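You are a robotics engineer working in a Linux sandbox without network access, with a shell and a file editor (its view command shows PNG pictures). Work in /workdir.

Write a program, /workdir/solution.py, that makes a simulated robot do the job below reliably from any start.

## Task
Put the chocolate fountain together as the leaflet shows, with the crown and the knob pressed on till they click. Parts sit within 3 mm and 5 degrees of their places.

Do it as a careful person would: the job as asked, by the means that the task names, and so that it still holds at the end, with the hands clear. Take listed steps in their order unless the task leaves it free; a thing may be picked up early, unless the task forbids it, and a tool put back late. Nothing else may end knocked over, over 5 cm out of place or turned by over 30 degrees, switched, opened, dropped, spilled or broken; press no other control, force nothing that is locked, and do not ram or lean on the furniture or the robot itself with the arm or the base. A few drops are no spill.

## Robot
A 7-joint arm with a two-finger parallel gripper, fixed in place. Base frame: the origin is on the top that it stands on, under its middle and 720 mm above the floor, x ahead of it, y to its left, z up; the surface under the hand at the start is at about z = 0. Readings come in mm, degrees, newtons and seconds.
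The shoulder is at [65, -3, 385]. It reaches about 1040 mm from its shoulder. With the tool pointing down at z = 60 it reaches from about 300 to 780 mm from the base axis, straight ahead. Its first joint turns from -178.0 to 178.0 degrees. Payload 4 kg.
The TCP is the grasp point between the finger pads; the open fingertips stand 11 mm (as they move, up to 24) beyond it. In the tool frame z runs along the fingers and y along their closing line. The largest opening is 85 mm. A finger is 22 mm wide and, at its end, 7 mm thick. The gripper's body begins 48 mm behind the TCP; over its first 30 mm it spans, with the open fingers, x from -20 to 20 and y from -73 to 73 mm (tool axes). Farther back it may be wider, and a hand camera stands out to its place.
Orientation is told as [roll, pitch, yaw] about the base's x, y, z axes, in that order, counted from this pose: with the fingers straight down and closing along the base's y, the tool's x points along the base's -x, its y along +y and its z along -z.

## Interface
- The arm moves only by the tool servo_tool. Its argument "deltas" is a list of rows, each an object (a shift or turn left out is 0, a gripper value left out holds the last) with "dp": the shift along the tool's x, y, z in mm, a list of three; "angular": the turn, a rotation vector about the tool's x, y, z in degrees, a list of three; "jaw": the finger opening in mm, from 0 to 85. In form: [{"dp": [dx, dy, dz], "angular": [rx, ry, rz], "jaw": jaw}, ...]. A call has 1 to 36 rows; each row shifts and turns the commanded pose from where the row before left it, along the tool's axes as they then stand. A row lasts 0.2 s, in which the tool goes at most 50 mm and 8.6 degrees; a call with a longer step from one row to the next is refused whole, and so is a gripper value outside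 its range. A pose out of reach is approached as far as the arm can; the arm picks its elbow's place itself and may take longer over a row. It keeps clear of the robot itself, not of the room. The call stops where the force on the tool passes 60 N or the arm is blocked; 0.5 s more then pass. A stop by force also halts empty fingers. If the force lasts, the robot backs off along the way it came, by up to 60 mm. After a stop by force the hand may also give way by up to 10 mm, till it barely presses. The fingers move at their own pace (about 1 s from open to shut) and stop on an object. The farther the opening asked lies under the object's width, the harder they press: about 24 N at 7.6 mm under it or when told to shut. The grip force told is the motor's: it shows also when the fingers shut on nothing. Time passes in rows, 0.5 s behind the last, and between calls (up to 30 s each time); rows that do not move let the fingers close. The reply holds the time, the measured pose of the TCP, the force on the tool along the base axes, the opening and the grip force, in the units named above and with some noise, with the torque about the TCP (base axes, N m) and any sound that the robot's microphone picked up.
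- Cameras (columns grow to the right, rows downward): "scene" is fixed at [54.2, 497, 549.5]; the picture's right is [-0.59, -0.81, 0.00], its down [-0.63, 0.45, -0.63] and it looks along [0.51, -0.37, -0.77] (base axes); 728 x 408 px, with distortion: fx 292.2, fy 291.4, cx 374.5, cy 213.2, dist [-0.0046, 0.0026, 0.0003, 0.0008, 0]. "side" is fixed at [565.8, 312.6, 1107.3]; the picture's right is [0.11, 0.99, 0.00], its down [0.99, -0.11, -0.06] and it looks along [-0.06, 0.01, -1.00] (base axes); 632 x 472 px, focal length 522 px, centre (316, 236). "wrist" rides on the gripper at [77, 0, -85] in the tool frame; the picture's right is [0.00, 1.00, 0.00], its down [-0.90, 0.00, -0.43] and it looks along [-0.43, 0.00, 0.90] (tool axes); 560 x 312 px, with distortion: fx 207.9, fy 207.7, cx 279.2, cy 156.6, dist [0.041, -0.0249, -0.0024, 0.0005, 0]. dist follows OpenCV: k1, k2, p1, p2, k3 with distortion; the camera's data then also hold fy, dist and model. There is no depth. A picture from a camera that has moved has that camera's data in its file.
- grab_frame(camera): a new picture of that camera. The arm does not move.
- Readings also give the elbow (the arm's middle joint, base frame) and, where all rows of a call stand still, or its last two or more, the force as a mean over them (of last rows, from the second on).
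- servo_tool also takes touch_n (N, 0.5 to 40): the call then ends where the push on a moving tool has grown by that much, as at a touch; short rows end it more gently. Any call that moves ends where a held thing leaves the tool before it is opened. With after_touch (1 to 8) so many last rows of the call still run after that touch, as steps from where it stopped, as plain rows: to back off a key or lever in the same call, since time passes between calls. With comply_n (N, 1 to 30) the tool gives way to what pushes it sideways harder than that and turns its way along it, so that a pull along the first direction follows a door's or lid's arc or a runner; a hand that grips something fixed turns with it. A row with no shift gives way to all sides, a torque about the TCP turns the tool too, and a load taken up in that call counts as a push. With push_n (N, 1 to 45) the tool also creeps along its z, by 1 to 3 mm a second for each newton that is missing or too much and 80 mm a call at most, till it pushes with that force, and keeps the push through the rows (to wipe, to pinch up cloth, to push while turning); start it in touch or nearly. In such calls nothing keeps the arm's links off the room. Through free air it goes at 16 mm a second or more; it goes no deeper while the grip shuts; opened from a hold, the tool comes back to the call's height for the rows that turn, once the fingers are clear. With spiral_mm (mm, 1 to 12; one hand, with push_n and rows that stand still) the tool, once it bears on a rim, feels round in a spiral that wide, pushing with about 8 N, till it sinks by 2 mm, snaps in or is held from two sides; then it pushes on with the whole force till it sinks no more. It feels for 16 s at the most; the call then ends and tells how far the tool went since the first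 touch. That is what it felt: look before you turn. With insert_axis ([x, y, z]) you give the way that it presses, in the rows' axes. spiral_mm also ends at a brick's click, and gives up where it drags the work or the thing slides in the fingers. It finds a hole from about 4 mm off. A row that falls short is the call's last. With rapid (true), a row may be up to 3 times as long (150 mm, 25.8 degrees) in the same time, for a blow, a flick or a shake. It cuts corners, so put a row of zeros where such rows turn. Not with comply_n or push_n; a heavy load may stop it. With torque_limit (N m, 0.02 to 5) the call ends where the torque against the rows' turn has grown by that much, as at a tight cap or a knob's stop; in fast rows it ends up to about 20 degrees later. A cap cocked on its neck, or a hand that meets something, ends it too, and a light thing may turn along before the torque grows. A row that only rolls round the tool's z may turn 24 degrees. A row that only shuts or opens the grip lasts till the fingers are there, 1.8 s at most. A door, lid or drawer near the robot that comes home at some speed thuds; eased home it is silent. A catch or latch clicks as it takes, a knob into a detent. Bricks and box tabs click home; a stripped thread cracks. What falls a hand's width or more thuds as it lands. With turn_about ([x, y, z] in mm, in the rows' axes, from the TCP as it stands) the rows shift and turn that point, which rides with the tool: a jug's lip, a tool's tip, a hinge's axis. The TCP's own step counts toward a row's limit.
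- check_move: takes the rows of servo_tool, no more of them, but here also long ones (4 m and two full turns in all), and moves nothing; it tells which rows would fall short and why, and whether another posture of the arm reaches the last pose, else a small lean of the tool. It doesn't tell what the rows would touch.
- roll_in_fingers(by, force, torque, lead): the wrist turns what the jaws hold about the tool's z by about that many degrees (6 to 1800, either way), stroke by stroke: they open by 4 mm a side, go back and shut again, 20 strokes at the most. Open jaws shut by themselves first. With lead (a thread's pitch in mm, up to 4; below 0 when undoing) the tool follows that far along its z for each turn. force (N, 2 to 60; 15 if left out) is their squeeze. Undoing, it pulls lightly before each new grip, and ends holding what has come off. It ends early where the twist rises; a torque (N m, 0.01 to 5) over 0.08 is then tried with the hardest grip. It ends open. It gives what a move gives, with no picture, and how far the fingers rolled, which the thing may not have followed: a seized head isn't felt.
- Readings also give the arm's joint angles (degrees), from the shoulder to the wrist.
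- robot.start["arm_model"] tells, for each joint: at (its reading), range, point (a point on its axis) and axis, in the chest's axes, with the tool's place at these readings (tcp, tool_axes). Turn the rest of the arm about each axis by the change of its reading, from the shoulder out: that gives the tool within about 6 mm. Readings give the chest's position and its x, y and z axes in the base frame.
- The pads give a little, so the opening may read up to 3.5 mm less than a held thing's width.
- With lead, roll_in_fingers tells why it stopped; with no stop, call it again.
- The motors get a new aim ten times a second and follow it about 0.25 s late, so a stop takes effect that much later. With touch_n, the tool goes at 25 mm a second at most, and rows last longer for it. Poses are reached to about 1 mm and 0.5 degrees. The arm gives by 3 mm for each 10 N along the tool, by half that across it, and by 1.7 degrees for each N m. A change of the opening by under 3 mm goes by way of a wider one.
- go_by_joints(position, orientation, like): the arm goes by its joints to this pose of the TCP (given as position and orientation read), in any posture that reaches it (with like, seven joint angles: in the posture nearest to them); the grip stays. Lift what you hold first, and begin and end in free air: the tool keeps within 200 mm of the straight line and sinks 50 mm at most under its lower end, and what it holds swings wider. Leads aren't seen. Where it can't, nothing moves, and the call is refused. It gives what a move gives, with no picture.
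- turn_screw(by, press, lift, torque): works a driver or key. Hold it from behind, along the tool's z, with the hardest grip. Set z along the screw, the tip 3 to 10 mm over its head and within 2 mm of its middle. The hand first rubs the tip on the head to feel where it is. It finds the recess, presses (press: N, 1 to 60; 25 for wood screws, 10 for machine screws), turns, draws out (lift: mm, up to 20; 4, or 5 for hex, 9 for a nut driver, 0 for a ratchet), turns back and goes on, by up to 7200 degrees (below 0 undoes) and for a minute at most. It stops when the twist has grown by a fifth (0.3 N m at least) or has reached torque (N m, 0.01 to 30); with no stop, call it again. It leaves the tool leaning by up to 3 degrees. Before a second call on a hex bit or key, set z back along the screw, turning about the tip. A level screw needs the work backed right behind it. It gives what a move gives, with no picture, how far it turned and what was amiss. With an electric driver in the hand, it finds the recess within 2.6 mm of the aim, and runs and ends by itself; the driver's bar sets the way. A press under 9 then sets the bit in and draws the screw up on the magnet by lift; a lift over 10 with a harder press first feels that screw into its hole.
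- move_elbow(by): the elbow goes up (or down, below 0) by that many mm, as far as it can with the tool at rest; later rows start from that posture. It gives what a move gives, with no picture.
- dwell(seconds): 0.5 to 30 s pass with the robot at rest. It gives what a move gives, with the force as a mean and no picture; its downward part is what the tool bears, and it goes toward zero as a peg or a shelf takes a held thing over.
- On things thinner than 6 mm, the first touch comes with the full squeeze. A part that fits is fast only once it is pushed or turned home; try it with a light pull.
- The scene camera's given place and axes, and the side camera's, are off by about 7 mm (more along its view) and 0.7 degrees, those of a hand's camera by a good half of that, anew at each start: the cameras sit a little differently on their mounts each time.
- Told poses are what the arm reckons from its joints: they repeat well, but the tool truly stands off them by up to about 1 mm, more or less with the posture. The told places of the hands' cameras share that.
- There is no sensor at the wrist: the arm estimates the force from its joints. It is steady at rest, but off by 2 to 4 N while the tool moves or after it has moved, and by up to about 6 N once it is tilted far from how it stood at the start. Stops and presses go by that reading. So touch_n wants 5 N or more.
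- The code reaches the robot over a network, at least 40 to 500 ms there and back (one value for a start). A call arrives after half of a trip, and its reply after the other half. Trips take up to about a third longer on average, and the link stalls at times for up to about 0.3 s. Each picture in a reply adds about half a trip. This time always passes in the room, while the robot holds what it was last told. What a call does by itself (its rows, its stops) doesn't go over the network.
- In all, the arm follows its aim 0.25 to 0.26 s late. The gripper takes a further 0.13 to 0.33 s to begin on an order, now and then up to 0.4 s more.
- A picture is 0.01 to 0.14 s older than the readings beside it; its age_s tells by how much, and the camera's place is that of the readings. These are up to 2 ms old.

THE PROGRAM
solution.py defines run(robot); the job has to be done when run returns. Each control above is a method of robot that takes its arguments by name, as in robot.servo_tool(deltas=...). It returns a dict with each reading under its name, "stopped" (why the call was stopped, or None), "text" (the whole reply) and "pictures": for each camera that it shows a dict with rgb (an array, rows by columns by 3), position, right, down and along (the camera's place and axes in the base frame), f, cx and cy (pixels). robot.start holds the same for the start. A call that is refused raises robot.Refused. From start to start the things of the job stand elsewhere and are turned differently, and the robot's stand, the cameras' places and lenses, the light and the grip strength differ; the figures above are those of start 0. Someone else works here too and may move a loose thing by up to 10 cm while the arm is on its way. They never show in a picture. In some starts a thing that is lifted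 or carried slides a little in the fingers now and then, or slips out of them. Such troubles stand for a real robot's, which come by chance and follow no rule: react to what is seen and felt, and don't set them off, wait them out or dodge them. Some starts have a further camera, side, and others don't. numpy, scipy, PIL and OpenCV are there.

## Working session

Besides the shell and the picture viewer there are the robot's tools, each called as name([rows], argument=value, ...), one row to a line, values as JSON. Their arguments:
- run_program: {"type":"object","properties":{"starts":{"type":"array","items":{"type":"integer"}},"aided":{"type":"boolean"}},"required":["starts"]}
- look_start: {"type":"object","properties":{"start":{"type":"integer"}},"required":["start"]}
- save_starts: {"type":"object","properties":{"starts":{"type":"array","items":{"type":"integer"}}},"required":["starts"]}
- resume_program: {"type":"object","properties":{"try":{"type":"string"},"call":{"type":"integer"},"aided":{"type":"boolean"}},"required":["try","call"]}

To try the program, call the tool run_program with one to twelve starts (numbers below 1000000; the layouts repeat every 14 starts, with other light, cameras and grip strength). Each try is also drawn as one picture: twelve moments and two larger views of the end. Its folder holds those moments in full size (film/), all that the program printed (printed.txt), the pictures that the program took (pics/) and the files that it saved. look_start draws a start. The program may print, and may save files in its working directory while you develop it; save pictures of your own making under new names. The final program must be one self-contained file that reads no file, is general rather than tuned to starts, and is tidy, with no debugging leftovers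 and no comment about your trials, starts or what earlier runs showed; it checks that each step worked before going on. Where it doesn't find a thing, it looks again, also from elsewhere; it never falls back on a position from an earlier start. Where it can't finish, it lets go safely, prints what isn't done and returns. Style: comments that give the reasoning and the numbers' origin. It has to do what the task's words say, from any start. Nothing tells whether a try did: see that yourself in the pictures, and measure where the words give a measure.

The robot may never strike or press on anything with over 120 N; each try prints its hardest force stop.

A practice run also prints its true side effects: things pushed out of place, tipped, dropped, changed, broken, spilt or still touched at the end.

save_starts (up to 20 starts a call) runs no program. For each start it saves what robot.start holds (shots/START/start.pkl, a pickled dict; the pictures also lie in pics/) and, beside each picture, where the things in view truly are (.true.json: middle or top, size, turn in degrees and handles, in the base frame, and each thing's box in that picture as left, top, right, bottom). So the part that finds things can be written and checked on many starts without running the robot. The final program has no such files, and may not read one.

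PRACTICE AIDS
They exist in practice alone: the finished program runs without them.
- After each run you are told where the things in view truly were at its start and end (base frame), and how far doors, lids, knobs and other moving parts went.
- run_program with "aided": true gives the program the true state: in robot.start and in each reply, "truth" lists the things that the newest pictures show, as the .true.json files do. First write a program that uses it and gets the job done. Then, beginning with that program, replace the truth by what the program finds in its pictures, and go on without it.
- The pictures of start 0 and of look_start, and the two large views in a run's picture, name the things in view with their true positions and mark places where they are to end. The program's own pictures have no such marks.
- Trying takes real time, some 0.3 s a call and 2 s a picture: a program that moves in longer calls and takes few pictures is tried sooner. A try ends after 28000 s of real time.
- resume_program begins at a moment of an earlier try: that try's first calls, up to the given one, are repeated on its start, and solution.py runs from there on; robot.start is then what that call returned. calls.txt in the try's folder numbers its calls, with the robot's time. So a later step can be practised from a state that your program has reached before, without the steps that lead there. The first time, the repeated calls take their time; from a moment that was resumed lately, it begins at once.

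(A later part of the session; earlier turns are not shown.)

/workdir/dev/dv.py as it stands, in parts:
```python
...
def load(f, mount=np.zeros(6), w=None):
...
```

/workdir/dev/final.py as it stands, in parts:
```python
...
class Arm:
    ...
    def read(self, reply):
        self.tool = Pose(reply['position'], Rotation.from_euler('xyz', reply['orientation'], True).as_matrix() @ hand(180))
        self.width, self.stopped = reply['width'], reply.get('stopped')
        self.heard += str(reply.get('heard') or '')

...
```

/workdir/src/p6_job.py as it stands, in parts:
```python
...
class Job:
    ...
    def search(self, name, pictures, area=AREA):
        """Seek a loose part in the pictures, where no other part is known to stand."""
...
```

```bash
cd /workdir; cat src/p6_job.py; cat dev/tail.py; cat dev/drop.py; cat dev/dv.py
```

```text
@dataclass
class Step:
    """How one part is taken and put in its place. Lengths in mm."""
    width: float     # the opening that is read with the part in the fingers
    hold: float      # height of the fingertips above the part's underside
    lean: float      # of the hand, in degrees
    guide: str       # the part that shows where this one goes
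    seat: float      # height of its underside above the table when it is home
    enters: float    # how far above that it first meets a tight place
    stations: tuple  # heights above the seat at which to stop, look and correct
    clicks: bool = False


STEPS = {
    'basin': Step(25.9, 4.5, 0, 'base', 60, 25, (45,)),
    'auger': Step(9.6, 134, 0, 'basin', 72, 13, (70, 24)),
    'tower': Step(33.9, 138, 0, 'basin', 64, 10, (190, 150, 25)),
    'largest tier': Step(55.0, 18, 45, 'tower', 100, 28, (140, 38)),
    'large tier': Step(50.4, 18, 45, 'tower', 128, 28, (112, 38)),
    'small tier': Step(45.2, 18, 45, 'tower', 156, 28, (84, 38)),
    'smallest tier': Step(40.3, 18, 45, 'tower', 184, 30, (70, 40)),
    'crown': Step(53.2, 7, 45, 'tower', 221, 9, (70, 24), clicks=True),
    'knob': Step(25.9, 4, -12, 'base', 30, 10, (90, 22), clicks=True),
}
TABLE = -0.7
SPINDLE = 112.0
CLEAR = 265.0   # nothing on the table is higher than the leaflet
AREA = np.array([240.0, -160.0]), np.array([620.0, 860.0])
WHITE = ('auger', 'knob')


def viewpoint(target, azimuth, lean, distance):
    """The tool pose at which the camera looks at the target from that distance."""
    R = hand(azimuth, lean)
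    return Pose(target - R @ CAMERA(UP * distance), R)


class Job:
    def __init__(self, robot):
        self.arm = Arm(robot)
        self.loose = {}     # where the parts that are still to be fitted were last seen
        self.base = None    # the fountain's axis on the table; its x points to the console
        self.built = []
        self.held = None    # the name of the part in the fingers,
        self.in_hand = None  # and its pose in the tool frame
        self.board = 0.0

    # ------------------------------------------------------------------ what stands where

    def home(self, name):
        """The pose that a part has in the finished fountain."""
        if name == 'base':
            return self.base
        return self.base * Pose([SPINDLE if name == 'knob' else 0, 0, STEPS[name].seat])

    def things(self):
        things = {name: self.home(name) for name in ['base'] * (self.base is not None) + self.built}
        return {**things, **self.loose}

    def others(self, name, near):
        """The shapes and poses that may hide a part near that place."""
        things = {n: p for n, p in self.things().items() if flat_distance(p.p, near) < 220}
        if self.held:
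            things[self.held] = self.arm.tool * self.in_hand
        return [(SHAPES[n], p) for n, p in things.items() if n != name]

    def sight(self, name, guess, pictures, spread=3):
        """A loose part's pose near the guess, or None. It stands on a board, on the table or across an edge."""
        shape, others = SHAPES[name], self.others(name, guess.p)
        fits = [Fit(shape, Pose([*guess.p[:2], z]), pictures, freedom((spread, spread, 0.5)), others) for z in (BOARD, TABLE)]
        fits.append(Fit(shape, guess, pictures, freedom((spread, spread, 4), (3, 3, 0)), others))
        best = max(zip(fits, (0.1, 0.07, 0)), key=lambda pair: pair[0].quality + pair[1])[0]
        return best.pose if best.quality > 0.33 and max(t.share for t in best.traces) > 0.3 else None

    def search(self, name, pictures, area=AREA):
        """Seek a loose part in the pictures, where no other part is known to stand."""
        shape = SHAPES[name]
        self.loose.pop(name, None)
        found = scan(shape, Pose(UP * BOARD), pictures, *area, slack=1)
        found = [pose for _, pose in found if self.vacant(name, pose)][:5]
        for pose in found:
            views = self.best_views(shape, pose, pictures)
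            pose = views and self.sight(name, pose, views)
            if pose and (name not in WHITE or max(brightness(shape, pose, view) for view in views) > 1.3):
                self.loose[name] = pose
                return True
        return False

    def vacant(self, name, pose):
        return all(flat_distance(pose.p, p.p) > SHAPES[name].radius + SHAPES[n].radius - 10
                   for n, p in self.things().items() if n != name and (name != 'base' or n in self.loose))

    @staticmethod
    def best_views(shape, pose, pictures):
        """The two pictures that show the place largest and most completely."""
        worth = [Trace(shape, pose, p, 0).share ** 2 / np.linalg.norm(pose.p - p.camera.p) for p in pictures]
        return [pictures[k] for k in np.argsort(worth)[::-1][:2] if worth[k] > 0.6 * max(worth) > 0]

    def sight_base(self, guess, pictures, any_turn=False):
        """The base's pose near the guess, or None."""
        others = self.others('base', guess.p) if self.base else []
        if any_turn:
            def console(pose):
                traces = [Trace(SHAPES['base'], pose, p, 4, others) for p in pictures]
                return sum(np.sum((t.merit * t.peak)[t.label < 0].max(1, initial=0)) for t in traces)
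            guess = max((guess.turned(UP * a) for a in range(0, 360, 4)), key=console)
        fit = Fit(SHAPES['base'], guess, pictures, freedom((3, 3, 0.3), (0, 0, 2.5)), others)
        return fit.pose if fit.quality > 0.33 and fit.count > 4 else None

    def search_base(self, pictures, area=AREA):
        """Seek the fountain by its widest part that shows from above."""
        name = 'basin' if 'basin' in self.built else 'base'
        height = self.home(name).p[2] if self.built else TABLE
        found = [pose for _, pose in scan(SHAPES[name], Pose(UP * height), pictures, *area, slack=1) if self.vacant('base', pose)]
        before = self.base
        for pose in found[:3]:
            views = self.best_views(SHAPES[name], pose, pictures)
            self.base = Pose([*pose.p[:2], TABLE], before.R if before else np.eye(3))
            fit = Fit(SHAPES[name], pose, views, freedom((3, 3, 0.3)), self.others(name, pose.p))
            if fit.quality > 0.33:
                self.base.p[:2] = fit.pose.p[:2]
                self.base = self.sight_base(self.base, views, any_turn=True) or self.base
                return True
        self.base = before
        return False

    def look_for(self, name, near=None):
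        """Find a part that is not where it was: look round its last place, then over the whole table."""
        search = self.search_base if name == 'base' else lambda *args: self.search(name, *args)
        if near is not None:
            area = np.maximum(near[:2] - 140, AREA[0] - 40), np.minimum(near[:2] + 140, AREA[1] + 40)
            pictures = []
            for side in (0, 50, -50):
                pictures.append(self.view(near * [1, 1, 0], side))
                if search(pictures, area):
                    return
        for side in (30, -30):
            if search([self.view(np.array([430.0, y, 0]), side) for y in (20, 240, 460, 680)]):
                return
        raise Trouble(f'the {name} is nowhere to be seen')

    def view(self, target, side=0):
        """A picture of a place from high above, with the hand turned by `side` from its natural heading."""
        far = flat_distance(target, SHOULDER)
        pose = viewpoint(target, azimuth_of(target - SHOULDER) + side * min(1, 500 / far), np.clip((far - 450) / 10, 10, 35), 380)
        if self.held:  # keep the part upright, and look past it
            pose = Pose(pose.p, hand(azimuth_of(pose.R[:, 0]), STEPS[self.held].lean))
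            pose = pose.shifted(pose.R[:, 1] * np.sign(side + 1) * 280)
        self.travel(pose, jaw=None if self.held else 85)
        return self.arm.look()

    def survey(self):
        """Look over the table, learn how the camera sits on the hand, and find all parts."""
        arm = self.arm
        arm.step(UP * max(380 - arm.tool.p[2], 1), jaw=85)  # the hand may start above the leaflet
        views = [((440, 60, 20), 0, 10, 400), ((440, 60, 20), 90, 0, 360), ((400, 360, 40), 45, 10, 340),
                 ((410, 650, 20), 130, 25, 360), ((410, 650, 20), 60, 30, 360)]
        views = [viewpoint(np.array(target, float), *rest) for target, *rest in views][::-1]
        arm.swing_to(views[0])
        pictures = [arm.look()]
        for pose in views[1:]:
            self.travel(pose)
            pictures.append(arm.look())
        # The large rings can be told apart even before the camera's place is known.
        rings = []
        for name in ('basin', 'largest tier', 'large tier', 'small tier'):
            rings += [(SHAPES[name], pose, pictures) for _, pose in scan(SHAPES[name], Pose(UP * BOARD), pictures, *AREA, slack=4)[:1]]
        self.learn_mount(rings, pictures)
        # Larger parts first: the places they take are then ruled out for the smaller ones.
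        for name in ('basin', 'largest tier', 'large tier', 'small tier', 'base', 'tower', 'smallest tier', 'crown', 'knob', 'auger'):
            if not (self.search_base(pictures) if name == 'base' else self.search(name, pictures)):
                self.look_for(name)
        self.board = board_turn(pictures, self.loose['auger'].p)
        # From afar a shift of the camera looks like a turn; close views with the hand turned part the two.
        basin = self.loose['basin']
        for azimuth in (-75, 15, 105):
            pose = Pose(basin.p + UP * 95, hand(azimuth))
            while self.crowding(pose, 85, 'basin') > 0 and pose.p[2] < CLEAR:
                pose = pose.shifted(UP * 20)
            self.travel(pose)
            self.move(pose)
            pictures.append(arm.look())
        self.learn_mount([(SHAPES[n], p, pictures) for n, p in self.loose.items() if n not in WHITE], pictures)

    def inspect_base(self):
        """Measure the base from close by while the hand is empty."""
        for _ in range(3):
            pose = Pose(self.base([25, 0, 160]), hand(azimuth_of(self.base.R[:, 0])))
            self.travel(pose, jaw=85)
            self.move(pose)
            pose = self.sight_base(self.base, [self.arm.look()])
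            if pose:
                self.base = pose
                return
            self.look_for('base', self.base.p)
        raise Trouble('the base is not to be seen from above')

    def learn_mount(self, sightings, pictures):
        for _ in range(2):
            self.arm.mount, poses, _ = calibrate(sightings, self.arm.mount)
            sightings = [(shape, pose, views) for (shape, _, views), pose in zip(sightings, poses)]
            for picture in pictures:
                picture.set_mount(self.arm.mount)

    # ------------------------------------------------------------------ getting about

    def move(self, goal, **options):
        """A move through free air."""
        if not self.arm.go(goal, **options):
            self.check_hold()
            raise Trouble(f'the arm was stopped: {self.arm.stopped}')
        self.check_hold()

    def check_hold(self):
        if self.held and self.arm.width < STEPS[self.held].width - 5:
            name, self.held = self.held, None
            self.loose[name] = Pose([*(self.arm.tool * self.in_hand).p[:2], BOARD])
            raise Trouble(f'the {name} slipped out of the fingers')

    def raised(self, pose):
        """The pose, lifted till the hand and what it holds pass over everything."""
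        lowest = min(pose(HAND_BODY)[:, 2].min(), pose.p[2] - 25)
        if self.held:
            lowest = min(lowest, (pose * self.in_hand).p[2])
        return pose.shifted(UP * max(CLEAR - 12 - lowest, 0))

    def route(self, goal):
        """Up, across and not down again. The hand turns the way that keeps the last joint off its stops."""
        start, goal = self.raised(self.arm.tool), self.raised(goal)
        headings = []
        for pose in (start, goal):
            bearing = azimuth_of(pose.p - SHOULDER)
            headings.append(bearing + wrap(azimuth_of(-pose.R[:, 1]) - 90 - bearing))
        if abs(headings[1] - headings[0]) < 160:
            return [start, goal]
        return [start, Pose((start.p + goal.p) / 2, turn(UP * (headings[1] - headings[0]) / 2) @ start.R), goal]

    def travel(self, goal, jaw=None):
        rise, *across = self.route(goal)
        pace = 32 if self.held else 48
        if rise.p[2] > self.arm.tool.p[2] + 3:
            self.move(rise, pace=pace)
        for pose in across:
            self.move(pose, pace=pace, jaw=jaw)

    def crowding(self, pose, opening, but=None):
        """How far the hand comes within 15 mm of the parts and the leaflet: the sum of the squares."""
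        y, z = opening / 2, fingertip(opening)
        points = pose(np.concatenate([HAND_BODY, *[box_points((-13, 13), side, (-40, z)) for side in ((y, y + 14), (-y - 14, -y))]]))
        # The leaflet's foot is at most 255 mm ahead of the robot, on its left; it leans back by 1 in 2.
        gaps = [np.max([0.9 * (points[:, 0] - 255 + points[:, 2] / 2), 150 - points[:, 1], points[:, 2] - CLEAR], 0).min() / 3]
        for name, at in self.things().items():
            if name != but:
                r, z = SHAPES[name].section.T
                out = flat_distance(points, at.p)[:, None] - r
                gaps.append(np.maximum(out, points[:, 2:] - at.p[2] - z).min())
        return sum(max(15 - gap, 0) ** 2 for gap in gaps)

    @staticmethod
    def strain(pose):
        """A cost for poses near the end of the arm's reach (735 mm to the wrist) or with the wrist much twisted."""
        wrist = pose(-UP * WRIST) - SHOULDER
        twist = wrap(azimuth_of(-pose.R[:, 1]) - 90 - azimuth_of(wrist))
        reach = np.linalg.norm(wrist)
        return (max(reach - 690, 280 - reach, 0) / 2) ** 2 + (twist / 25) ** 2 + (max(abs(twist) - 100, 0) / 2) ** 2

    # ------------------------------------------------------------------ taking a part

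    @staticmethod
    def grip_pose(name, pose, azimuth):
        step = STEPS[name]
        R = turn(turn_between(UP, pose.axis)) @ hand(azimuth, step.lean)
        # A leaning hand takes the part with the lower corner of its pads.
        return Pose(pose(UP * step.hold) - R @ [-7 * (step.lean > 30), 0, fingertip(step.width)], R)

    def turns(self, name):
        """The turns about the upright that bring a part from the board in line with the base; None for any."""
        need = azimuth_of(self.base.R[:, 0]) - self.board
        return wrap(need, 90) + np.array([0, -90, 90]) if name == 'auger' else None

    def placing_cost(self, name, azimuth):
        pose = self.grip_pose(name, self.home(name), azimuth)
        cost = self.crowding(pose, STEPS[name].width + 18, name) + self.strain(pose) + self.strain(pose.shifted(UP * STEPS[name].stations[0]))
        if name in ('auger', 'knob', 'basin'):  # keep the console in view
            cost += ((abs(wrap(azimuth - azimuth_of(self.base.R[:, 0]))) - 30 * (name == 'basin')) / 5) ** 2
< truncated lines 288-363 >
...shape, guess, [picture], freedom(k * np.array([1, 0.3, 1]), k * np.array([0.25, 1, 0]), tool.R), others, pivot) for k in (1, 4)]
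        fit = fits[int(fits[1].quality > fits[0].quality + 0.05)]
        if fit.quality > 0.3:
            self.in_hand = tool.inverse() * fit.pose

    def measure_fountain(self, picture):
        """Where the fountain stands now; False if it isn't seen at its place."""
        name = STEPS[self.held].guide
        if name == 'base':
            pose = self.sight_base(self.base, [picture])
            if self.held == 'basin':  # it leaves only the console's tip to be seen: enough for a check
                return pose is not None and flat_distance(pose.p, self.base.p) < 5
            self.base = pose or self.base
            return pose is not None
        guess = self.home(name)
        fit = Fit(SHAPES[name], guess, [picture], freedom((2, 2, 0.5)), self.others(name, guess.p))
        if fit.quality < 0.3:
            return False
        self.base = self.base.shifted((fit.pose.p - guess.p) * [1, 1, 0])
        return True

    def line_up(self, azimuth, stations):
        """Come down station by station, looking at the part and its place. False if the fountain has moved."""
        for k, height in enumerate(stations):
            if not self.arm.go(self.carrying_pose(azimuth, height), pace=25, touch=8 if k else None):
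                self.check_hold()
                self.arm.step(UP * 8)
            picture = self.arm.look()
            self.measure_held(picture)
            if not self.measure_fountain(picture) and k == 0:
                return False
        return True

    def lower(self, azimuth, offset):
        """Lower the part till it bears on something, and tell how far above its seat that is."""
        arm, step = self.arm, STEPS[self.held]
        free = arm.go(self.carrying_pose(azimuth, step.enters + 5, offset), pace=4, touch=7)
        for height in (3.5, 2):  # joints stick a little: each correction on the way down takes out most of the rest
            goal = self.carrying_pose(azimuth, step.enters + height, offset)
            if free and flat_distance(goal.p, arm.tool.p) > 0.35:
                free = arm.go(goal, touch=7)
        if free:
            arm.go(self.carrying_pose(azimuth, -6, offset), pace=3, touch=12 if step.clicks else 7)
        self.check_hold()
        return (arm.tool * self.in_hand).p[2] - self.home(self.held).p[2]

    def install(self, taken_at):
        """Bring the held part to its place and let go of it there."""
        arm, name = self.arm, self.held
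        step = STEPS[name]
        for _ in range(3):
            turns = self.turns(name)
            azimuth = min(range(-150, 210, 10) if turns is None else [taken_at + a for a in turns], key=lambda a: self.placing_cost(name, a))
            self.travel(self.carrying_pose(azimuth, step.stations[0]))
            if self.line_up(azimuth, step.stations):
                break
            self.look_for('base', self.base.p)
        else:
            raise Trouble('the fountain is not to be seen from above')
        arm.heard, twist = '', 0
        offsets = [np.zeros(3)] * 2 + [r * heading(azimuth + a) for r in (1, 2) for a in (0, 180, 90, 270)]
        twists = [9, -9, 18, -18, 27, -27, 36, -36, 45]
        while True:
            gap = self.lower(azimuth + twist, offsets[0])
            if gap < 2.5:
                break
            if name == 'auger' and gap < step.enters - 1.5 and twists:  # in the socket's mouth, but not square to it
                twist = twists.pop(0)
            else:
                offsets.pop(0)
            arm.step(UP * (step.stations[-1] - min(gap, step.enters) + 2), pace=6)
            if not offsets:
                raise Trouble(f'the {name} does not go home')
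            self.line_up(azimuth + twist, step.stations[-1:])
        arm.step(UP * 2.5)  # take the load off, so that the fingers don't drag the part
        arm.grip(step.width + 18)
        self.held = None
        self.built.append(name)
        self.move(arm.tool.shifted(UP * 60), pace=15)
        self.verify(name)

    def verify(self, name):
        home = self.home(name)
        fit = Fit(SHAPES[name], home, [self.arm.look()], freedom((2, 2, 3), (3, 3, 0)), self.others(name, home.p))
        return fit

    def run(self):
        self.survey()
        self.inspect_base()
        for name in STEPS:
            self.install(self.fetch(name))
        self.move(self.raised(self.arm.tool))


def run(robot):
    Job(robot).run()


# ---- development logging
import pickle as _pk, time as _tm, traceback as _tb
_LOG = open('log.txt', 'w'); _S = {'truth': {}, 'n': 0, 'pics': 0, 't': 0, 'meta': [], 'last': {}}
_TN = {'base':'chocolate fountain base','basin':'fountain basin','auger':'fountain auger','tower':'fountain tower','largest tier':'largest fountain tier','large tier':'large fountain tier','small tier':'small fountain tier','smallest tier':'smallest fountain tier','crown':'fountain crown','knob':'control knob'}
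def _log(*a): print(*a, file=_LOG, flush=True)
def _v(x, k=1): return '[' + ' '.join(f'{a:.{k}f}' for a in np.ravel(x)) + ']'
def _ps(p): return 'None' if not p else _v(p.p) + ' tilt' + _v(np.degrees(p.axis[:2]))
def _tr(n):
    t = _S['truth'].get(_TN[n])
    if not t: return ''
    c = np.array(t['centre'], float)
    if n == 'base': c -= 32 * heading(t['yaw'] - 90)
    return f" TRUE{_v(c[:2])} z{t['foot_top_z']} yaw{t['yaw'] - 90} tilt{t['tilt']}"
class _Rob:
    def __init__(s, r): s._r = r; s.start = r.start; s.Refused = r.Refused
    def __getattr__(s, k):
        f = getattr(s._r, k)
        def g(**kw):
            _S['n'] += 1; r = f(**kw)
            if 'time_s' in r: _S['t'] = r['time_s']
            if 'position' in r: _S['last'] = r
            if k == 'grab_frame': _S['truth'] = {t['name']: t for t in r.get('truth') or []}
            if r.get('heard'): _log('      HEARD', r['heard'])
            if r.get('stopped') and 'changed by as much' not in r['stopped']: _log('      STOPPED', r['stopped'])
            return r
        return g
def _wrap(cls, name, after=None, before=None):
    f = getattr(cls, name)
    def g(self, *a, **k):
        b = before(self, *a, **k) if before else None
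        r = f(self, *a, **k)
        if after: after(self, r, b, *a, **k)
        return r
    setattr(cls, name, g)
def _step(s, r, b, shift, spin=np.zeros(3), **k):
    l = _S['last']
    _log(f"  #{_S['n']} t{_S['t']:.0f} step{_v(shift)} {k} p{_v(s.tool.p)} err{_v(s.tool.p - b.p - shift)} {_v(turn_from(turn(spin) @ b.R, s.tool.R))} F{_v(l['contact_force'], 0)} w{s.width}", (s.stopped or '')[:60], _v(l['joint angles'], 0) if np.linalg.norm(shift) > 100 else '')
_wrap(Arm, 'step', _step, lambda s, *a, **k: s.tool)
_wrap(Arm, 'grip', lambda s, r, b, o: _log(f"  #{_S['n']} grip {o} w{s.width} g{_S['last']['gripper_force']} moved{_v(s.tool.p - b.p)} F{_v(_S['last']['contact_force'], 0)}"), lambda s, o: s.tool)
def _look(s, r, b):
    r.n = _S['n']; _log(f"  #{_S['n']} LOOK")
    j = _S['job']
    _S['meta'].append(dict(n=_S['n'], tool=(s.tool.p, s.tool.R), w=s.width, mount=s.mount, truth=list(_S['truth'].values()), held=j.held, in_hand=j.in_hand and (j.in_hand.p, j.in_hand.R), built=list(j.built), base=j.base and (j.base.p, j.base.R), loose={n: (p.p, p.R) for n, p in j.loose.items()}))
    _pk.dump(_S['meta'], open('meta.pkl', 'wb'))
_wrap(Arm, 'look', _look)
_wrap(Arm, 'reaches', lambda s, r, b, p: r or _log('  NOT IN REACH'))
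def _fit(s, r, b, shape, guess, pictures, ways, *a, **k):
    if _S.get('quiet'): return
    n = [n for n, x in SHAPES.items() if x is shape][0]
    _log(f"      fit {n} {[getattr(p, 'n', 0) for p in pictures]} q{s.quality:.2f} n{s.count} sh{max([t.share for t in s.traces] + [0]):.2f} {_ps(s.pose)} d{_v(s.pose.p - guess.p)}" + (f" yaw{azimuth_of(s.pose.R[:, 0]):.1f}" if n == 'base' else '') + _tr(n))
_wrap(Fit, '__init__', _fit)
def _q(v):
    _S['quiet'] = v
_wrap(Job, 'learn_mount', lambda s, r, b, *a: (_q(False), _log('MOUNT', _v(s.arm.mount, 2))), lambda *a: _q(True))
_wrap(Job, 'fetch', lambda s, r, b, n: _log('TAKEN', n, 'az', r, _ps(s.in_hand)), lambda s, n: _log('FETCH', n))
_wrap(Job, 'look_for', None, lambda s, n, *a: (_log('LOOK_FOR', n), print('look_for', n, _S['n'])))
_wrap(Job, 'measure_held', lambda s, r, b, p: _log('   HELD', _v(s.in_hand.p), 'change', _v(s.in_hand.p - b.p), _v(turn_between(b.axis, s.in_hand.axis))), lambda s, p: s.in_hand)
def _lower(s, r, b, *a):
    _log('   GAP', round(r, 1), 'az', a[0], 'off', _v(a[1]), 'lateral', _v((s.arm.tool * s.in_hand).p[:2] - s.home(s.held).p[:2])); _S.setdefault('gaps', []).append(f'{s.held[:7]} {r:.1f}')
_wrap(Job, 'lower', _lower)
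_wrap(Job, '__init__', lambda s, r, b, *a: _S.update(job=s))
_run = run
def run(robot):
    t = _tm.time()
    try: _run(_Rob(robot))
    except Exception: _log(_tb.format_exc()); print(_tb.format_exc()[-600:])
    print(', '.join(_S.get('gaps', [])), f"| calls {_S['n']} sim {_S['t']:.0f} real {_tm.time() - t:.0f}")


# ---- practice: let parts fall on purpose and take pictures
def _drop(s, name, rng, out):
    az = s.fetch(name); arm = s.arm
    az = min(range(-150, 210, 10), key=lambda a: s.placing_cost(name, a))
    goal = s.carrying_pose(az, STEPS[name].stations[0])
    path = [arm.tool] + s.route(goal) + [goal]
    L = [np.linalg.norm(b.p - a.p) for a, b in zip(path, path[1:])]
    f = rng.uniform(0.1, 1.0); at = f * sum(L)
    for a, b, l in zip(path, path[1:], L):
        if at > l: s.move(b, pace=32); at -= l; continue
        rows, axes = arm.rows(b.p - arm.tool.p, turn_from(arm.tool.R, b.R), 32)
        rows[max(0, int(at / l * len(rows)) - 2)]['jaw'] = STEPS[name].width + 10
        arm.read(arm.robot.servo_tool(deltas=rows[:int(at / l * len(rows)) + 3])); arm.axes = arm.tool.R
        break
    near = (arm.tool * s.in_hand).p; s.held = None
    arm.robot.dwell(seconds=3); arm.step(UP * 20, jaw=85)
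    ns = [s.view(near * [1, 1, 0], side).n for side in (0, 50, -50)]
    t = _S['truth'].get(_TN[name]); near2 = []
    if t and t['centre'][2] > 0 and flat_distance(t['centre'], near) > 120:
        near2 = [s.view(np.array(t['centre']) * [1, 1, 0], side).n for side in (0, 50, -50)]
    out.append(dict(name=name, near=near, views=ns, more=near2, truth=t, f=f)); _pk.dump(out, open('drops.pkl', 'wb'))
    print(name[:7], f'{f:.1f}', t and (_v(np.array(t['centre'])[:2] - near[:2], 0), t['tilt'], t['foot_top_z'][0]), end='; ')
    if t and t['centre'][2] > 0: s.loose[name] = Pose([*t['centre'][:2], t['foot_top_z'][0]])
def _practice(s):
    rng = np.random.default_rng(int(abs(s.arm.robot.start['pictures']['scene']['position'][0]) * 1000))
    s.survey(); s.inspect_base(); out = []
    k = [3, 3, 3, 1, 1, 0][rng.integers(6)]
    names = list(STEPS)
    for name in names[:k]: s.install(s.fetch(name))
    for name in names[k:] if k == 3 else names[k:3] + names[7:]:
        try: _drop(s, name, rng, out)
        except Trouble as e:
            print(name[:7], 'TROUBLE', e, end='; '); s.arm.grip(85); s.held = None
Job.run = _practice
import pickle, glob, sys, os
for _f in sorted(glob.glob('/workdir/src/p[1-4]*.py')): exec(compile(open(_f).read(), _f, 'exec'))
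E0 = np.array([0.84,-2.34,1.59,-0.16,0.38,0.08])
def load(f, mount=np.zeros(6), w=None):
    d = pickle.load(open(f, 'rb'))
    pic = d['pic']
    if 'p' in d and 'R' in d: tool = Pose(d['p'], d['R'])
    else:
        M = np.array([pic['right'], pic['down'], pic['along']]).T
        Mt = np.array([[0,1,0],[-0.9,0,-0.43],[-0.43,0,0.9]]).T; Mt/=np.linalg.norm(Mt,axis=0)
        R = M@Mt.T; tool = Pose(pic['position']-R@[76.7,-0.2,-83.7], R)
    P = Picture(pic, tool, w or d.get('w') or 85, mount); P.raw = pic['rgb']; P.truth = {t['name']: t for t in d.get('truth') or []}; P.name = f.split('/')[-1][:-4]
    return P
def show(P, traces=(), s=3, crop=None, mask=True, g=0.7, poses=None):
    im = cv2.resize((255*(P.raw[:,:,::-1]/255.)**g).astype(np.uint8), None, fx=s, fy=s, interpolation=cv2.INTER_CUBIC)
    if mask:
        m = cv2.resize(P.free, None, fx=s, fy=s, interpolation=cv2.INTER_NEAREST)
        cs,_ = cv2.findContours(m, cv2.RETR_LIST, cv2.CHAIN_APPROX_SIMPLE); cv2.drawContours(im, cs, -1, (0,200,255), 1)
    for t in traces:
        if not len(t.uv): continue
        off, m = t.match(np.zeros(len(t.uv)), 1.0)
        for (u,v),o,mm in zip(t.uv,off,m):
            cv2.circle(im, (int(((u+.5)*s-.5)*16), int(((v+.5)*s-.5)*16)), 20, (0,255,0) if mm>0.3 and abs(o)<0.8 else (0,0,255), -1, cv2.LINE_AA, 4)
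    if crop == 'auto' and any(len(t.uv) for t in traces):
        uv = np.concatenate([t.uv for t in traces]); a = np.maximum(uv.min(0)-10,0).astype(int); b = (uv.max(0)+10).astype(int)
        im = im[a[1]*s:b[1]*s, a[0]*s:b[0]*s]
    im = im[::-1, ::-1].copy(); cv2.putText(im, P.name, (4,14), 0, 0.5, (0,255,255), 1)
    return im
def hcat(ims):
    h = max(i.shape[0] for i in ims); return np.hstack([np.pad(i, ((0, h - i.shape[0]), (0, 4), (0, 0))) for i in ims])
def vcat(ims):
    w = max(i.shape[1] for i in ims); return np.vstack([np.pad(i, ((0, 4), (0, w - i.shape[1]), (0, 0))) for i in ims])
def sheet(ims, out, W=1900):
    rows=[]; cur=[]
    for i in ims:
        if cur and sum(c.shape[1]+4 for c in cur)+i.shape[1] > W: rows.append(hcat(cur)); cur=[]
        cur.append(i)
    rows.append(hcat(cur)); cv2.imwrite(out, vcat(rows))
TN = {'base':'chocolate fountain base','basin':'fountain basin','auger':'fountain auger','tower':'fountain tower','largest tier':'largest fountain tier','large tier':'large fountain tier','small tier':'small fountain tier','smallest tier':'smallest fountain tier','crown':'fountain crown','knob':'control knob'}
def truth_pose(P, n):
    t = P.truth.get(TN[n])
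    if not t: return None
    c = np.array(t['centre'], float); c[2] = t['foot_top_z'][0]-1.0
    if n == 'base': c -= 32*heading(t['yaw']-90); c[2]=0; return Pose(c,turn(UP*(t['yaw']-90)))
    return Pose(c)
import json
class Run:
    """Pictures of a logged run, by call number."""
    def __init__(s, d):
        s.d = d if d.startswith('/') else '/workdir/runs/' + d
        s.meta = pickle.load(open(s.d + '/meta.pkl', 'rb'))
        files = sorted(f for f in glob.glob(s.d + '/pics/*_wrist.png') if not f.endswith('000_wrist.png'))
        files.sort(key=lambda f: int(os.path.basename(f).split('_')[0]))
        assert len(files) >= len(s.meta), (len(files), len(s.meta))
        s.files = {m['n']: f for m, f in zip(s.meta, files)}; s.by = {m['n']: m for m in s.meta}
        s.mount = s.meta[-1]['mount']
    def __getitem__(s, n):
        m = s.by[n]; f = s.files[n]; pic = json.load(open(f[:-3] + 'json'))
        pic = pic.get('camera_data', pic); pic['rgb'] = cv2.imread(f)[:, :, ::-1].copy()
        P = Picture(pic, Pose(*m['tool']), m['w'], s.mount); P.raw = pic['rgb']; P.truth = {t['name']: t for t in m['truth']}; P.name = f'{os.path.basename(s.d)} {n}'; P.m = m
        return P
```

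```bash
cd /workdir; sed -n 285,370p src/p6_job.py
```

```text
        cost = self.crowding(pose, STEPS[name].width + 18, name) + self.strain(pose) + self.strain(pose.shifted(UP * STEPS[name].stations[0]))
        if name in ('auger', 'knob', 'basin'):  # keep the console in view
            cost += ((abs(wrap(azimuth - azimuth_of(self.base.R[:, 0]))) - 30 * (name == 'basin')) / 5) ** 2
        return cost

    def choose_grip(self, name):
        """The heading of the hand that leaves most room, here and at the fountain."""
        def cost(azimuth):
            pose = self.grip_pose(name, self.loose[name], azimuth)
            total = self.crowding(pose, STEPS[name].width + 18, name) + self.strain(pose) + self.strain(self.raised(pose))
            turns = self.turns(name)
            return total if turns is None else total + min(self.placing_cost(name, azimuth + a) for a in turns)

        for azimuth in sorted(range(-150, 210, 10), key=cost)[:12]:
            pose = self.grip_pose(name, self.loose[name], azimuth)
            if self.arm.reaches(self.route(pose) + [pose]):
                return azimuth
        raise Trouble(f'the {name} is out of reach')

    def fetch(self, name):
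        """Take a part, and look before each stage that it still stands there."""
        arm, step = self.arm, STEPS[name]
        opening = step.width + 18
        for _ in range(6):
            azimuth = self.choose_grip(name)
            self.travel(self.grip_pose(name, self.loose[name], azimuth), jaw=85)
            pictures = [arm.look()]
            if self.has_moved(name, pictures) or any(self.has_moved(n, pictures, must_show=False) for n in ('tower', 'auger') if n in self.loose):
                continue
            self.move(self.grip_pose(name, self.loose[name], azimuth).shifted(UP * 50), jaw=opening)
            pictures.append(arm.look())
            if self.has_moved(name, pictures):
                continue
            grip = self.grip_pose(name, self.loose[name], azimuth)
            if not (arm.go(grip.shifted(UP * 12), pace=10, touch=10) and arm.go(grip, pace=5, touch=10)):
                arm.step(UP * 30)
                continue
            pictures.append(arm.look())
            if self.has_moved(name, pictures[1:]):
                continue
            grip = self.grip_pose(name, self.loose[name], azimuth)
            if np.linalg.norm(grip.p - arm.tool.p) > 1.2:
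                arm.go(grip, pace=3, touch=10)
            arm.grip(0)
            if abs(arm.width - step.width) > 2.5:
                arm.grip(opening)
                continue
            self.held, self.in_hand = name, arm.tool.inverse() * self.loose.pop(name)
            self.in_hand.p[1] = 0  # the fingers have pushed it to their middle
            self.move(arm.tool.shifted(UP * 25), pace=8)
            return azimuth
        raise Trouble(f'the {name} could not be gripped')

    def has_moved(self, name, pictures, must_show=True):
        """Measure a loose part again; if it is gone from its place, find it anew and say so."""
        before = self.loose[name]
        if not must_show and Trace(SHAPES[name], before, pictures[-1], 0, self.others(name, before.p)).share < 0.8:
            return False
        pose = self.sight(name, before, pictures[-1:])
        if pose:
            self.loose[name] = len(pictures) > 1 and self.sight(name, pose, pictures, 1) or pose
            return flat_distance(pose.p, before.p) > 8
        self.look_for(name, before.p)
        return True

    # ------------------------------------------------------------------ putting it in its place

    def carrying_pose(self, azimuth, height, offset=np.zeros(3)):
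        """The tool pose that holds the part upright, that far above its seat."""
        R = hand(azimuth, STEPS[self.held].lean)
        R = turn(turn_between(R @ self.in_hand.axis, UP)) @ R
        return Pose(self.home(self.held).p + UP * height + offset - R @ self.in_hand.p, R)

    def measure_held(self, picture):
        """Where the part sits in the fingers now. The pads fix it along their closing line only."""
        name, tool = self.held, picture.tool
        guess, shape = tool * self.in_hand, SHAPES[name]
        pivot, others = guess(UP * (STEPS[name].hold + 4)), self.others(name, guess.p)
        fits = [Fit(shape, guess, [picture], freedom(k * np.array([1, 0.3, 1]), k * np.array([0.25, 1, 0]), tool.R), others, pivot) for k in (1, 4)]
        fit = fits[int(fits[1].quality > fits[0].quality + 0.05)]
        if fit.quality > 0.3:
            self.in_hand = tool.inverse() * fit.pose

    def measure_fountain(self, picture):
        """Where the fountain stands now; False if it isn't seen at its place."""
        name = STEPS[self.held].guide
```

```bash
cd /workdir; ls runs | tr '\n' ' '; ls v | tail -30 | tr '\n' ' '; cat runs/012_start1/printed.txt; grep -h "STOPPED" runs/01[12]*/log.txt | sort | uniq -c | sort -rn | head
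```

```text
002_start4 003_start7 004_start7 005_start0 006_start0 007_start0 008_start1 008_start2 008_start3 009_start10 009_start11 009_start12 009_start13 009_start17 009_start2 009_start4 009_start5 009_start6 009_start7 009_start8 009_start9 010_start0 010_start11 010_start8 011_start0 011_start11 011_start3 011_start8 012_start1 012_start10 012_start12 012_start13 012_start14 012_start15 012_start2 012_start4 012_start5 012_start6 012_start7 012_start9 013_start20 013_start21 013_start22 013_start23 013_start24 013_start25 013_start26 013_start27 013_start28 013_start29 013_start30 013_start31 a.png b.png c.png scene_0.png scene_18.png scene_9.png side_0.png side_18.png side_9.png wrist_0.png wrist_18.png wrist_9.png basin -1.2, auger -1.0, tower -0.4, largest -0.4, large t -0.3, small t -0.3, smalles -0.2, crown 0.1, knob 0.3 | calls 244 sim 370 real 582
      1       STOPPED stopped in row 9: the held thing left the tool; the commanded pose is now the measured one
      1       STOPPED stopped in row 8: the held thing left the tool; the commanded pose is now the measured one
      1       STOPPED stopped in row 5: the held thing left the tool; the commanded pose is now the measured one
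      1       STOPPED stopped in row 14: the held thing left the tool; the commanded pose is now the measured one
```

```bash
cd /workdir; ls runs/012_start5; for s in 5 6 9 10 13 14 2; do echo == $s; grep -B6 -A2 "left the tool" runs/012_start$s/log.txt | cut -c1-200 | head -12; done
```

```text
calls.txt
film
film.png
log.txt
meta.pkl
pics
printed.txt
solution.py
== 5
      fit largest tier [105, 108] q0.79 n498 sh0.88 [319.3 601.8 8.6] tilt[0.0 0.0] d[0.1 -0.2 0.6] TRUE[320.0 602.0] z[9.0, 34.0] yaw0.0 tilt0
      fit largest tier [105, 108] q0.36 n506 sh0.90 [317.3 603.9 0.0] tilt[0.0 0.0] d[-2.0 1.9 0.7] TRUE[320.0 602.0] z[9.0, 34.0] yaw0.0 tilt0
      fit largest tier [105, 108] q0.79 n499 sh0.88 [319.3 601.8 8.7] tilt[-0.1 0.1] d[0.1 -0.2 0.2] TRUE[320.0 602.0] z[9.0, 34.0] yaw0.0 tilt0
  #109 grip 0 w55.6 g42.5 moved[0.3 0.0 -0.4] F[0 -1 -0]
  #110 t183 step[0.0 0.0 25.0] {'pace': 8} p[327.2 597.5 72.5] err[0.1 0.5 1.0] [0.0 -0.0 0.1] F[0 -2 -1] w55.6  
TAKEN largest tier az 150 [-20.3 0.0 33.3] tilt[40.4 -0.1]
      STOPPED stopped in row 8: the held thing left the tool; the commanded pose is now the measured one
  #111 t185 step[0.0 0.0 218.4] {'pace': 32} p[326.2 599.6 222.2] err[-1.0 2.1 -68.7] [0.6 -0.0 -0.1] F[0 -0 3] w0.0 stopped in row 8: the held thing left the tool; the commande [36 68 -32 49 -16 74 1
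Traceback (most recent call last):
  File "solution.py", line 1056, in run
== 6
== 9
== 10
== 13
  #181 t334 step[0.5 -0.4 1.2] {'pace': 3, 'touch': 10} p[321.3 730.1 49.1] err[0.3 -0.8 0.4] [0.1 -0.1 -0.0] F[-1 2 -1] w58.3  
  #182 grip 0 w40.9 g37.1 moved[-0.1 0.0 -0.1] F[-2 2 -1]
  #183 t338 step[0.0 0.0 25.0] {'pace': 8} p[321.1 729.9 74.2] err[-0.1 -0.2 0.2] [0.0 0.0 0.0] F[-1 3 -4] w40.9  
TAKEN smallest tier az 120 [-20.1 0.0 36.4] tilt[40.5 0.1]
  #184 t341 step[0.0 0.0 218.7] {'pace': 32} p[321.7 730.6 292.9] err[0.6 0.7 -0.0] [-0.1 -0.1 0.1] F[-1 1 -1] w40.9  [50 59 -16 50 -32 55 79]
      HEARD thud
      STOPPED stopped in row 14: the held thing left the tool; the commanded pose is now the measured one
  #185 t344 step[28.5 -404.0 0.5] {'pace': 32, 'jaw': None} p[346.6 368.2 294.4] err[-3.6 41.6 1.0] [-0.1 0.1 3.8] F[-2 3 -1] w0.0 stopped in row 14: the held thing left the tool; the command [-10 30 
Traceback (most recent call last):
  File "solution.py", line 1056, in run
== 14
      fit basin [48] q0.49 n127 sh0.61 [348.5 335.0 104.1] tilt[-0.4 0.2] d[-0.9 -0.7 -0.0] TRUE[349.0 335.0] z[104.0, 142.0] yaw76.0 tilt1
   HELD [1.1 -0.2 31.9] change [-0.7 -0.9 0.0] [-0.4 0.0 0.0]
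      fit base [48] q0.00 n0 sh0.00 [348.9 335.1 -0.7] tilt[0.0 0.0] d[0.0 0.0 0.0] yaw98.1 TRUE[348.4 337.0] z[0.0, 85.0] yaw-9.0 tilt0
LOOK_FOR base
  #49 t115 step[0.0 0.0 148.9] {'pace': 32} p[348.7 333.8 285.8] err[0.0 -0.4 0.9] [0.0 0.0 0.0] F[1 1 -4] w25.5  [55 25 8 98 -3 58 44]
      HEARD thud
      STOPPED stopped in row 5: the held thing left the tool; the commanded pose is now the measured one
  #50 t117 step[239.1 -150.2 -0.9] {'pace': 32, 'jaw': None} p[416.0 291.5 286.1] err[-171.8 107.9 1.2] [-0.1 0.0 29.3] F[1 1 0] w0.0 stopped in row 5: the held thing left the tool; the commande [46 2
Traceback (most recent call last):
  File "solution.py", line 1056, in run
== 2
      fit largest tier [102, 105] q0.75 n488 sh0.88 [326.2 601.4 9.0] tilt[0.0 0.0] d[-0.0 0.0 1.0] TRUE[327.0 602.0] z[9.0, 34.0] yaw-6.0 tilt0
      fit largest tier [102, 105] q0.36 n492 sh0.90 [326.4 601.0 -0.1] tilt[0.0 0.0] d[0.2 -0.5 0.6] TRUE[327.0 602.0] z[9.0, 34.0] yaw-6.0 tilt0
      fit largest tier [102, 105] q0.75 n488 sh0.88 [326.2 601.4 9.2] tilt[-0.0 0.1] d[-0.0 0.0 0.3] TRUE[327.0 602.0] z[9.0, 34.0] yaw-6.0 tilt0
  #106 grip 0 w54.1 g31.4 moved[-0.4 -0.3 0.0] F[-0 -1 1]
  #107 t210 step[0.0 0.0 25.0] {'pace': 8} p[332.2 594.6 72.0] err[-0.2 0.1 0.0] [-0.1 -0.1 0.0] F[-0 -1 -3] w54.1  
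TAKEN largest tier az 130 [-20.3 0.0 33.4] tilt[40.6 -0.3]
      STOPPED stopped in row 9: the held thing left the tool; the commanded pose is now the measured one
  #108 t213 step[0.0 0.0 219.0] {'pace': 32} p[331.4 596.2 251.8] err[-0.8 1.6 -39.2] [0.7 -0.5 -0.2] F[-0 1 3] w0.0 stopped in row 9: the held thing left the tool; the commande [31 56 -31 71 -25 52 9
Traceback (most recent call last):
  File "solution.py", line 1056, in run
```

View /workdir/start0/pics/000_scene.png

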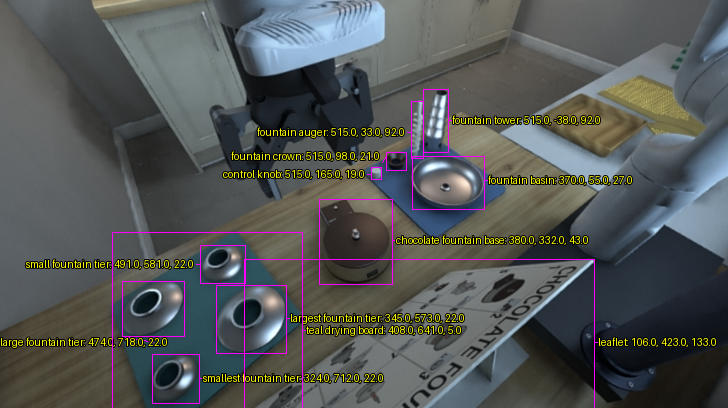

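```bash
cd /workdir; cat > dev/q.py <<'E'
import re,sys,glob,collections,numpy as np
Q=collections.defaultdict(list)
for f in sorted(sum([glob.glob(a+'/log.txt') for a in sys.argv[1:]],[])):
    L=open(f).read().split('\n'); held=None; k=0
    for i,l in enumerate(L):
        if l.startswith('FETCH'): held=l[6:]; k=0
        if l.startswith('   HELD'):
            q=[float(re.search(r' q(\S+)',x).group(1)) for x in L[i-2:i] if ' q' in x and 'fit' in x]
            Q[held,k,'held'].append(max(q))
            m=re.search(r'fit (.*?) \[.* q(\S+) n(\d+)',L[i+1])
            if m: Q[held,k,'guide'].append(float(m.group(2)))
            k+=1
for key,v in Q.items(): print(key,len(v),np.round(np.sort(v)[:3],2),round(float(np.median(v)),2))
E
python3 dev/q.py runs/011_* runs/012_* runs/013_*; python3 - <<'E'
import pickle,glob
for f in sorted(glob.glob('/workdir/runs/013_*/drops.pkl')):
    print(f.split('/')[-2][4:], '; '.join(f"{d['name'].replace(' tier','')} {d['truth'] and (d['truth']['tilt'], d['truth']['foot_top_z'][0])}" for d in pickle.load(open(f,'rb'))))
E
```

```text
('basin', 0, 'held') 24 [0.41 0.44 0.45] 0.47
('basin', 0, 'guide') 24 [0.   0.   0.76] 0.87
('basin', 1, 'held') 5 [0.45 0.47 0.47] 0.47
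('basin', 1, 'guide') 5 [0.   0.   0.32] 0.32
('basin', 2, 'held') 4 [0.45 0.46 0.48] 0.47
('basin', 2, 'guide') 4 [0.   0.33 0.88] 0.6
('basin', 3, 'held') 1 [0.45] 0.45
('basin', 3, 'guide') 1 [0.79] 0.79
('basin', 4, 'held') 1 [0.44] 0.44
('basin', 4, 'guide') 1 [0.97] 0.97
('auger', 0, 'held') 16 [0.46 0.49 0.5 ] 0.57
('auger', 0, 'guide') 16 [0.37 0.43 0.43] 0.59
('auger', 1, 'held') 16 [0.44 0.46 0.5 ] 0.57
('auger', 1, 'guide') 16 [0.45 0.47 0.49] 0.6
('tower', 0, 'held') 16 [0.52 0.6  0.61] 0.64
('tower', 0, 'guide') 16 [0.45 0.47 0.47] 0.62
('tower', 1, 'held') 16 [0.52 0.56 0.58] 0.65
('tower', 1, 'guide') 16 [0.45 0.46 0.47] 0.62
('tower', 2, 'held') 16 [0.54 0.54 0.54] 0.62
('tower', 2, 'guide') 16 [0.51 0.57 0.59] 0.64
('largest tier', 0, 'held') 10 [0.51 0.54 0.58] 0.6
('largest tier', 0, 'guide') 10 [0.32 0.36 0.38] 0.43
('largest tier', 1, 'held') 10 [0.49 0.54 0.55] 0.6
('largest tier', 1, 'guide') 10 [0.46 0.47 0.51] 0.54
('large tier', 0, 'held') 10 [0.54 0.57 0.57] 0.6
('large tier', 0, 'guide') 10 [0.34 0.35 0.4 ] 0.43
('large tier', 1, 'held') 10 [0.66 0.66 0.66] 0.7
('large tier', 1, 'guide') 10 [0.37 0.48 0.49] 0.57
('small tier', 0, 'held') 10 [0.57 0.6  0.61] 0.67
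('small tier', 0, 'guide') 10 [0.37 0.39 0.41] 0.47
('small tier', 1, 'held') 10 [0.54 0.56 0.57] 0.64
('small tier', 1, 'guide') 10 [0.53 0.54 0.56] 0.64
('smallest tier', 0, 'held') 9 [0.48 0.5  0.5 ] 0.55
('smallest tier', 0, 'guide') 9 [0.33 0.43 0.44] 0.57
('smallest tier', 1, 'held') 9 [0.53 0.54 0.55] 0.56
('smallest tier', 1, 'guide') 9 [0.59 0.67 0.69] 0.71
('crown', 0, 'held') 9 [0.51 0.59 0.59] 0.6
('crown', 0, 'guide') 9 [0.34 0.41 0.42] 0.57
('crown', 1, 'held') 9 [0.53 0.57 0.58] 0.6
('crown', 1, 'guide') 9 [0.38 0.41 0.44] 0.5
('knob', 0, 'held') 9 [0.64 0.65 0.66] 0.71
('knob', 0, 'guide') 9 [0.63 0.67 0.72] 0.82
('knob', 1, 'held') 9 [0.48 0.54 0.54] 0.62
('knob', 1, 'guide') 9 [0.69 0.73 0.77] 0.82
('small tier', 2, 'held') 1 [0.66] 0.66
('small tier', 2, 'guide') 1 [0.56] 0.56
start20 basin (180, 9.0); auger (90, 6.0); tower (0, 0.0); crown (0, 60.0)
start21 auger (90, -722.0); tower (0, 9.0); crown (0, 9.0); knob (0, 30.0)
start22 auger (30, 71.0); tower (0, 9.0); knob (90, -3.0)
start23 largest (0, 9.0); large (0, 0.0); small (2, 8.0); smallest (0, 9.0); crown (180, 0.0); knob (28, 28.0)
start24 auger (94, -8.0); tower (95, -736.0); knob (0, 9.0)
start25 largest (0, 9.0); large (0, 9.0); small (0, 9.0); smallest (0, 9.0); crown (0, 0.0); knob (0, 9.0)
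start26 basin (180, 9.0); auger (90, -2.0); crown (169, -2.0); knob (0, 0.0)
start27 largest (0, 9.0); large (0, 0.0); small (15, 3.0); smallest (0, 9.0); crown (23, 4.0)
start28 largest (0, 9.0); large (0, 9.0); small (0, 0.0); smallest (0, 9.0); crown (74, -7.0); knob (0, 9.0)
start29 auger (90, -724.0); tower (88, -6.0); crown (0, 9.0)
start30 basin (0, 9.0); auger (80, -10.0); tower (96, -8.0); crown (180, 9.0)
start31 auger (90, -721.0); tower (95, -737.0); crown (74, -17.0); knob (90, -4.0)
```

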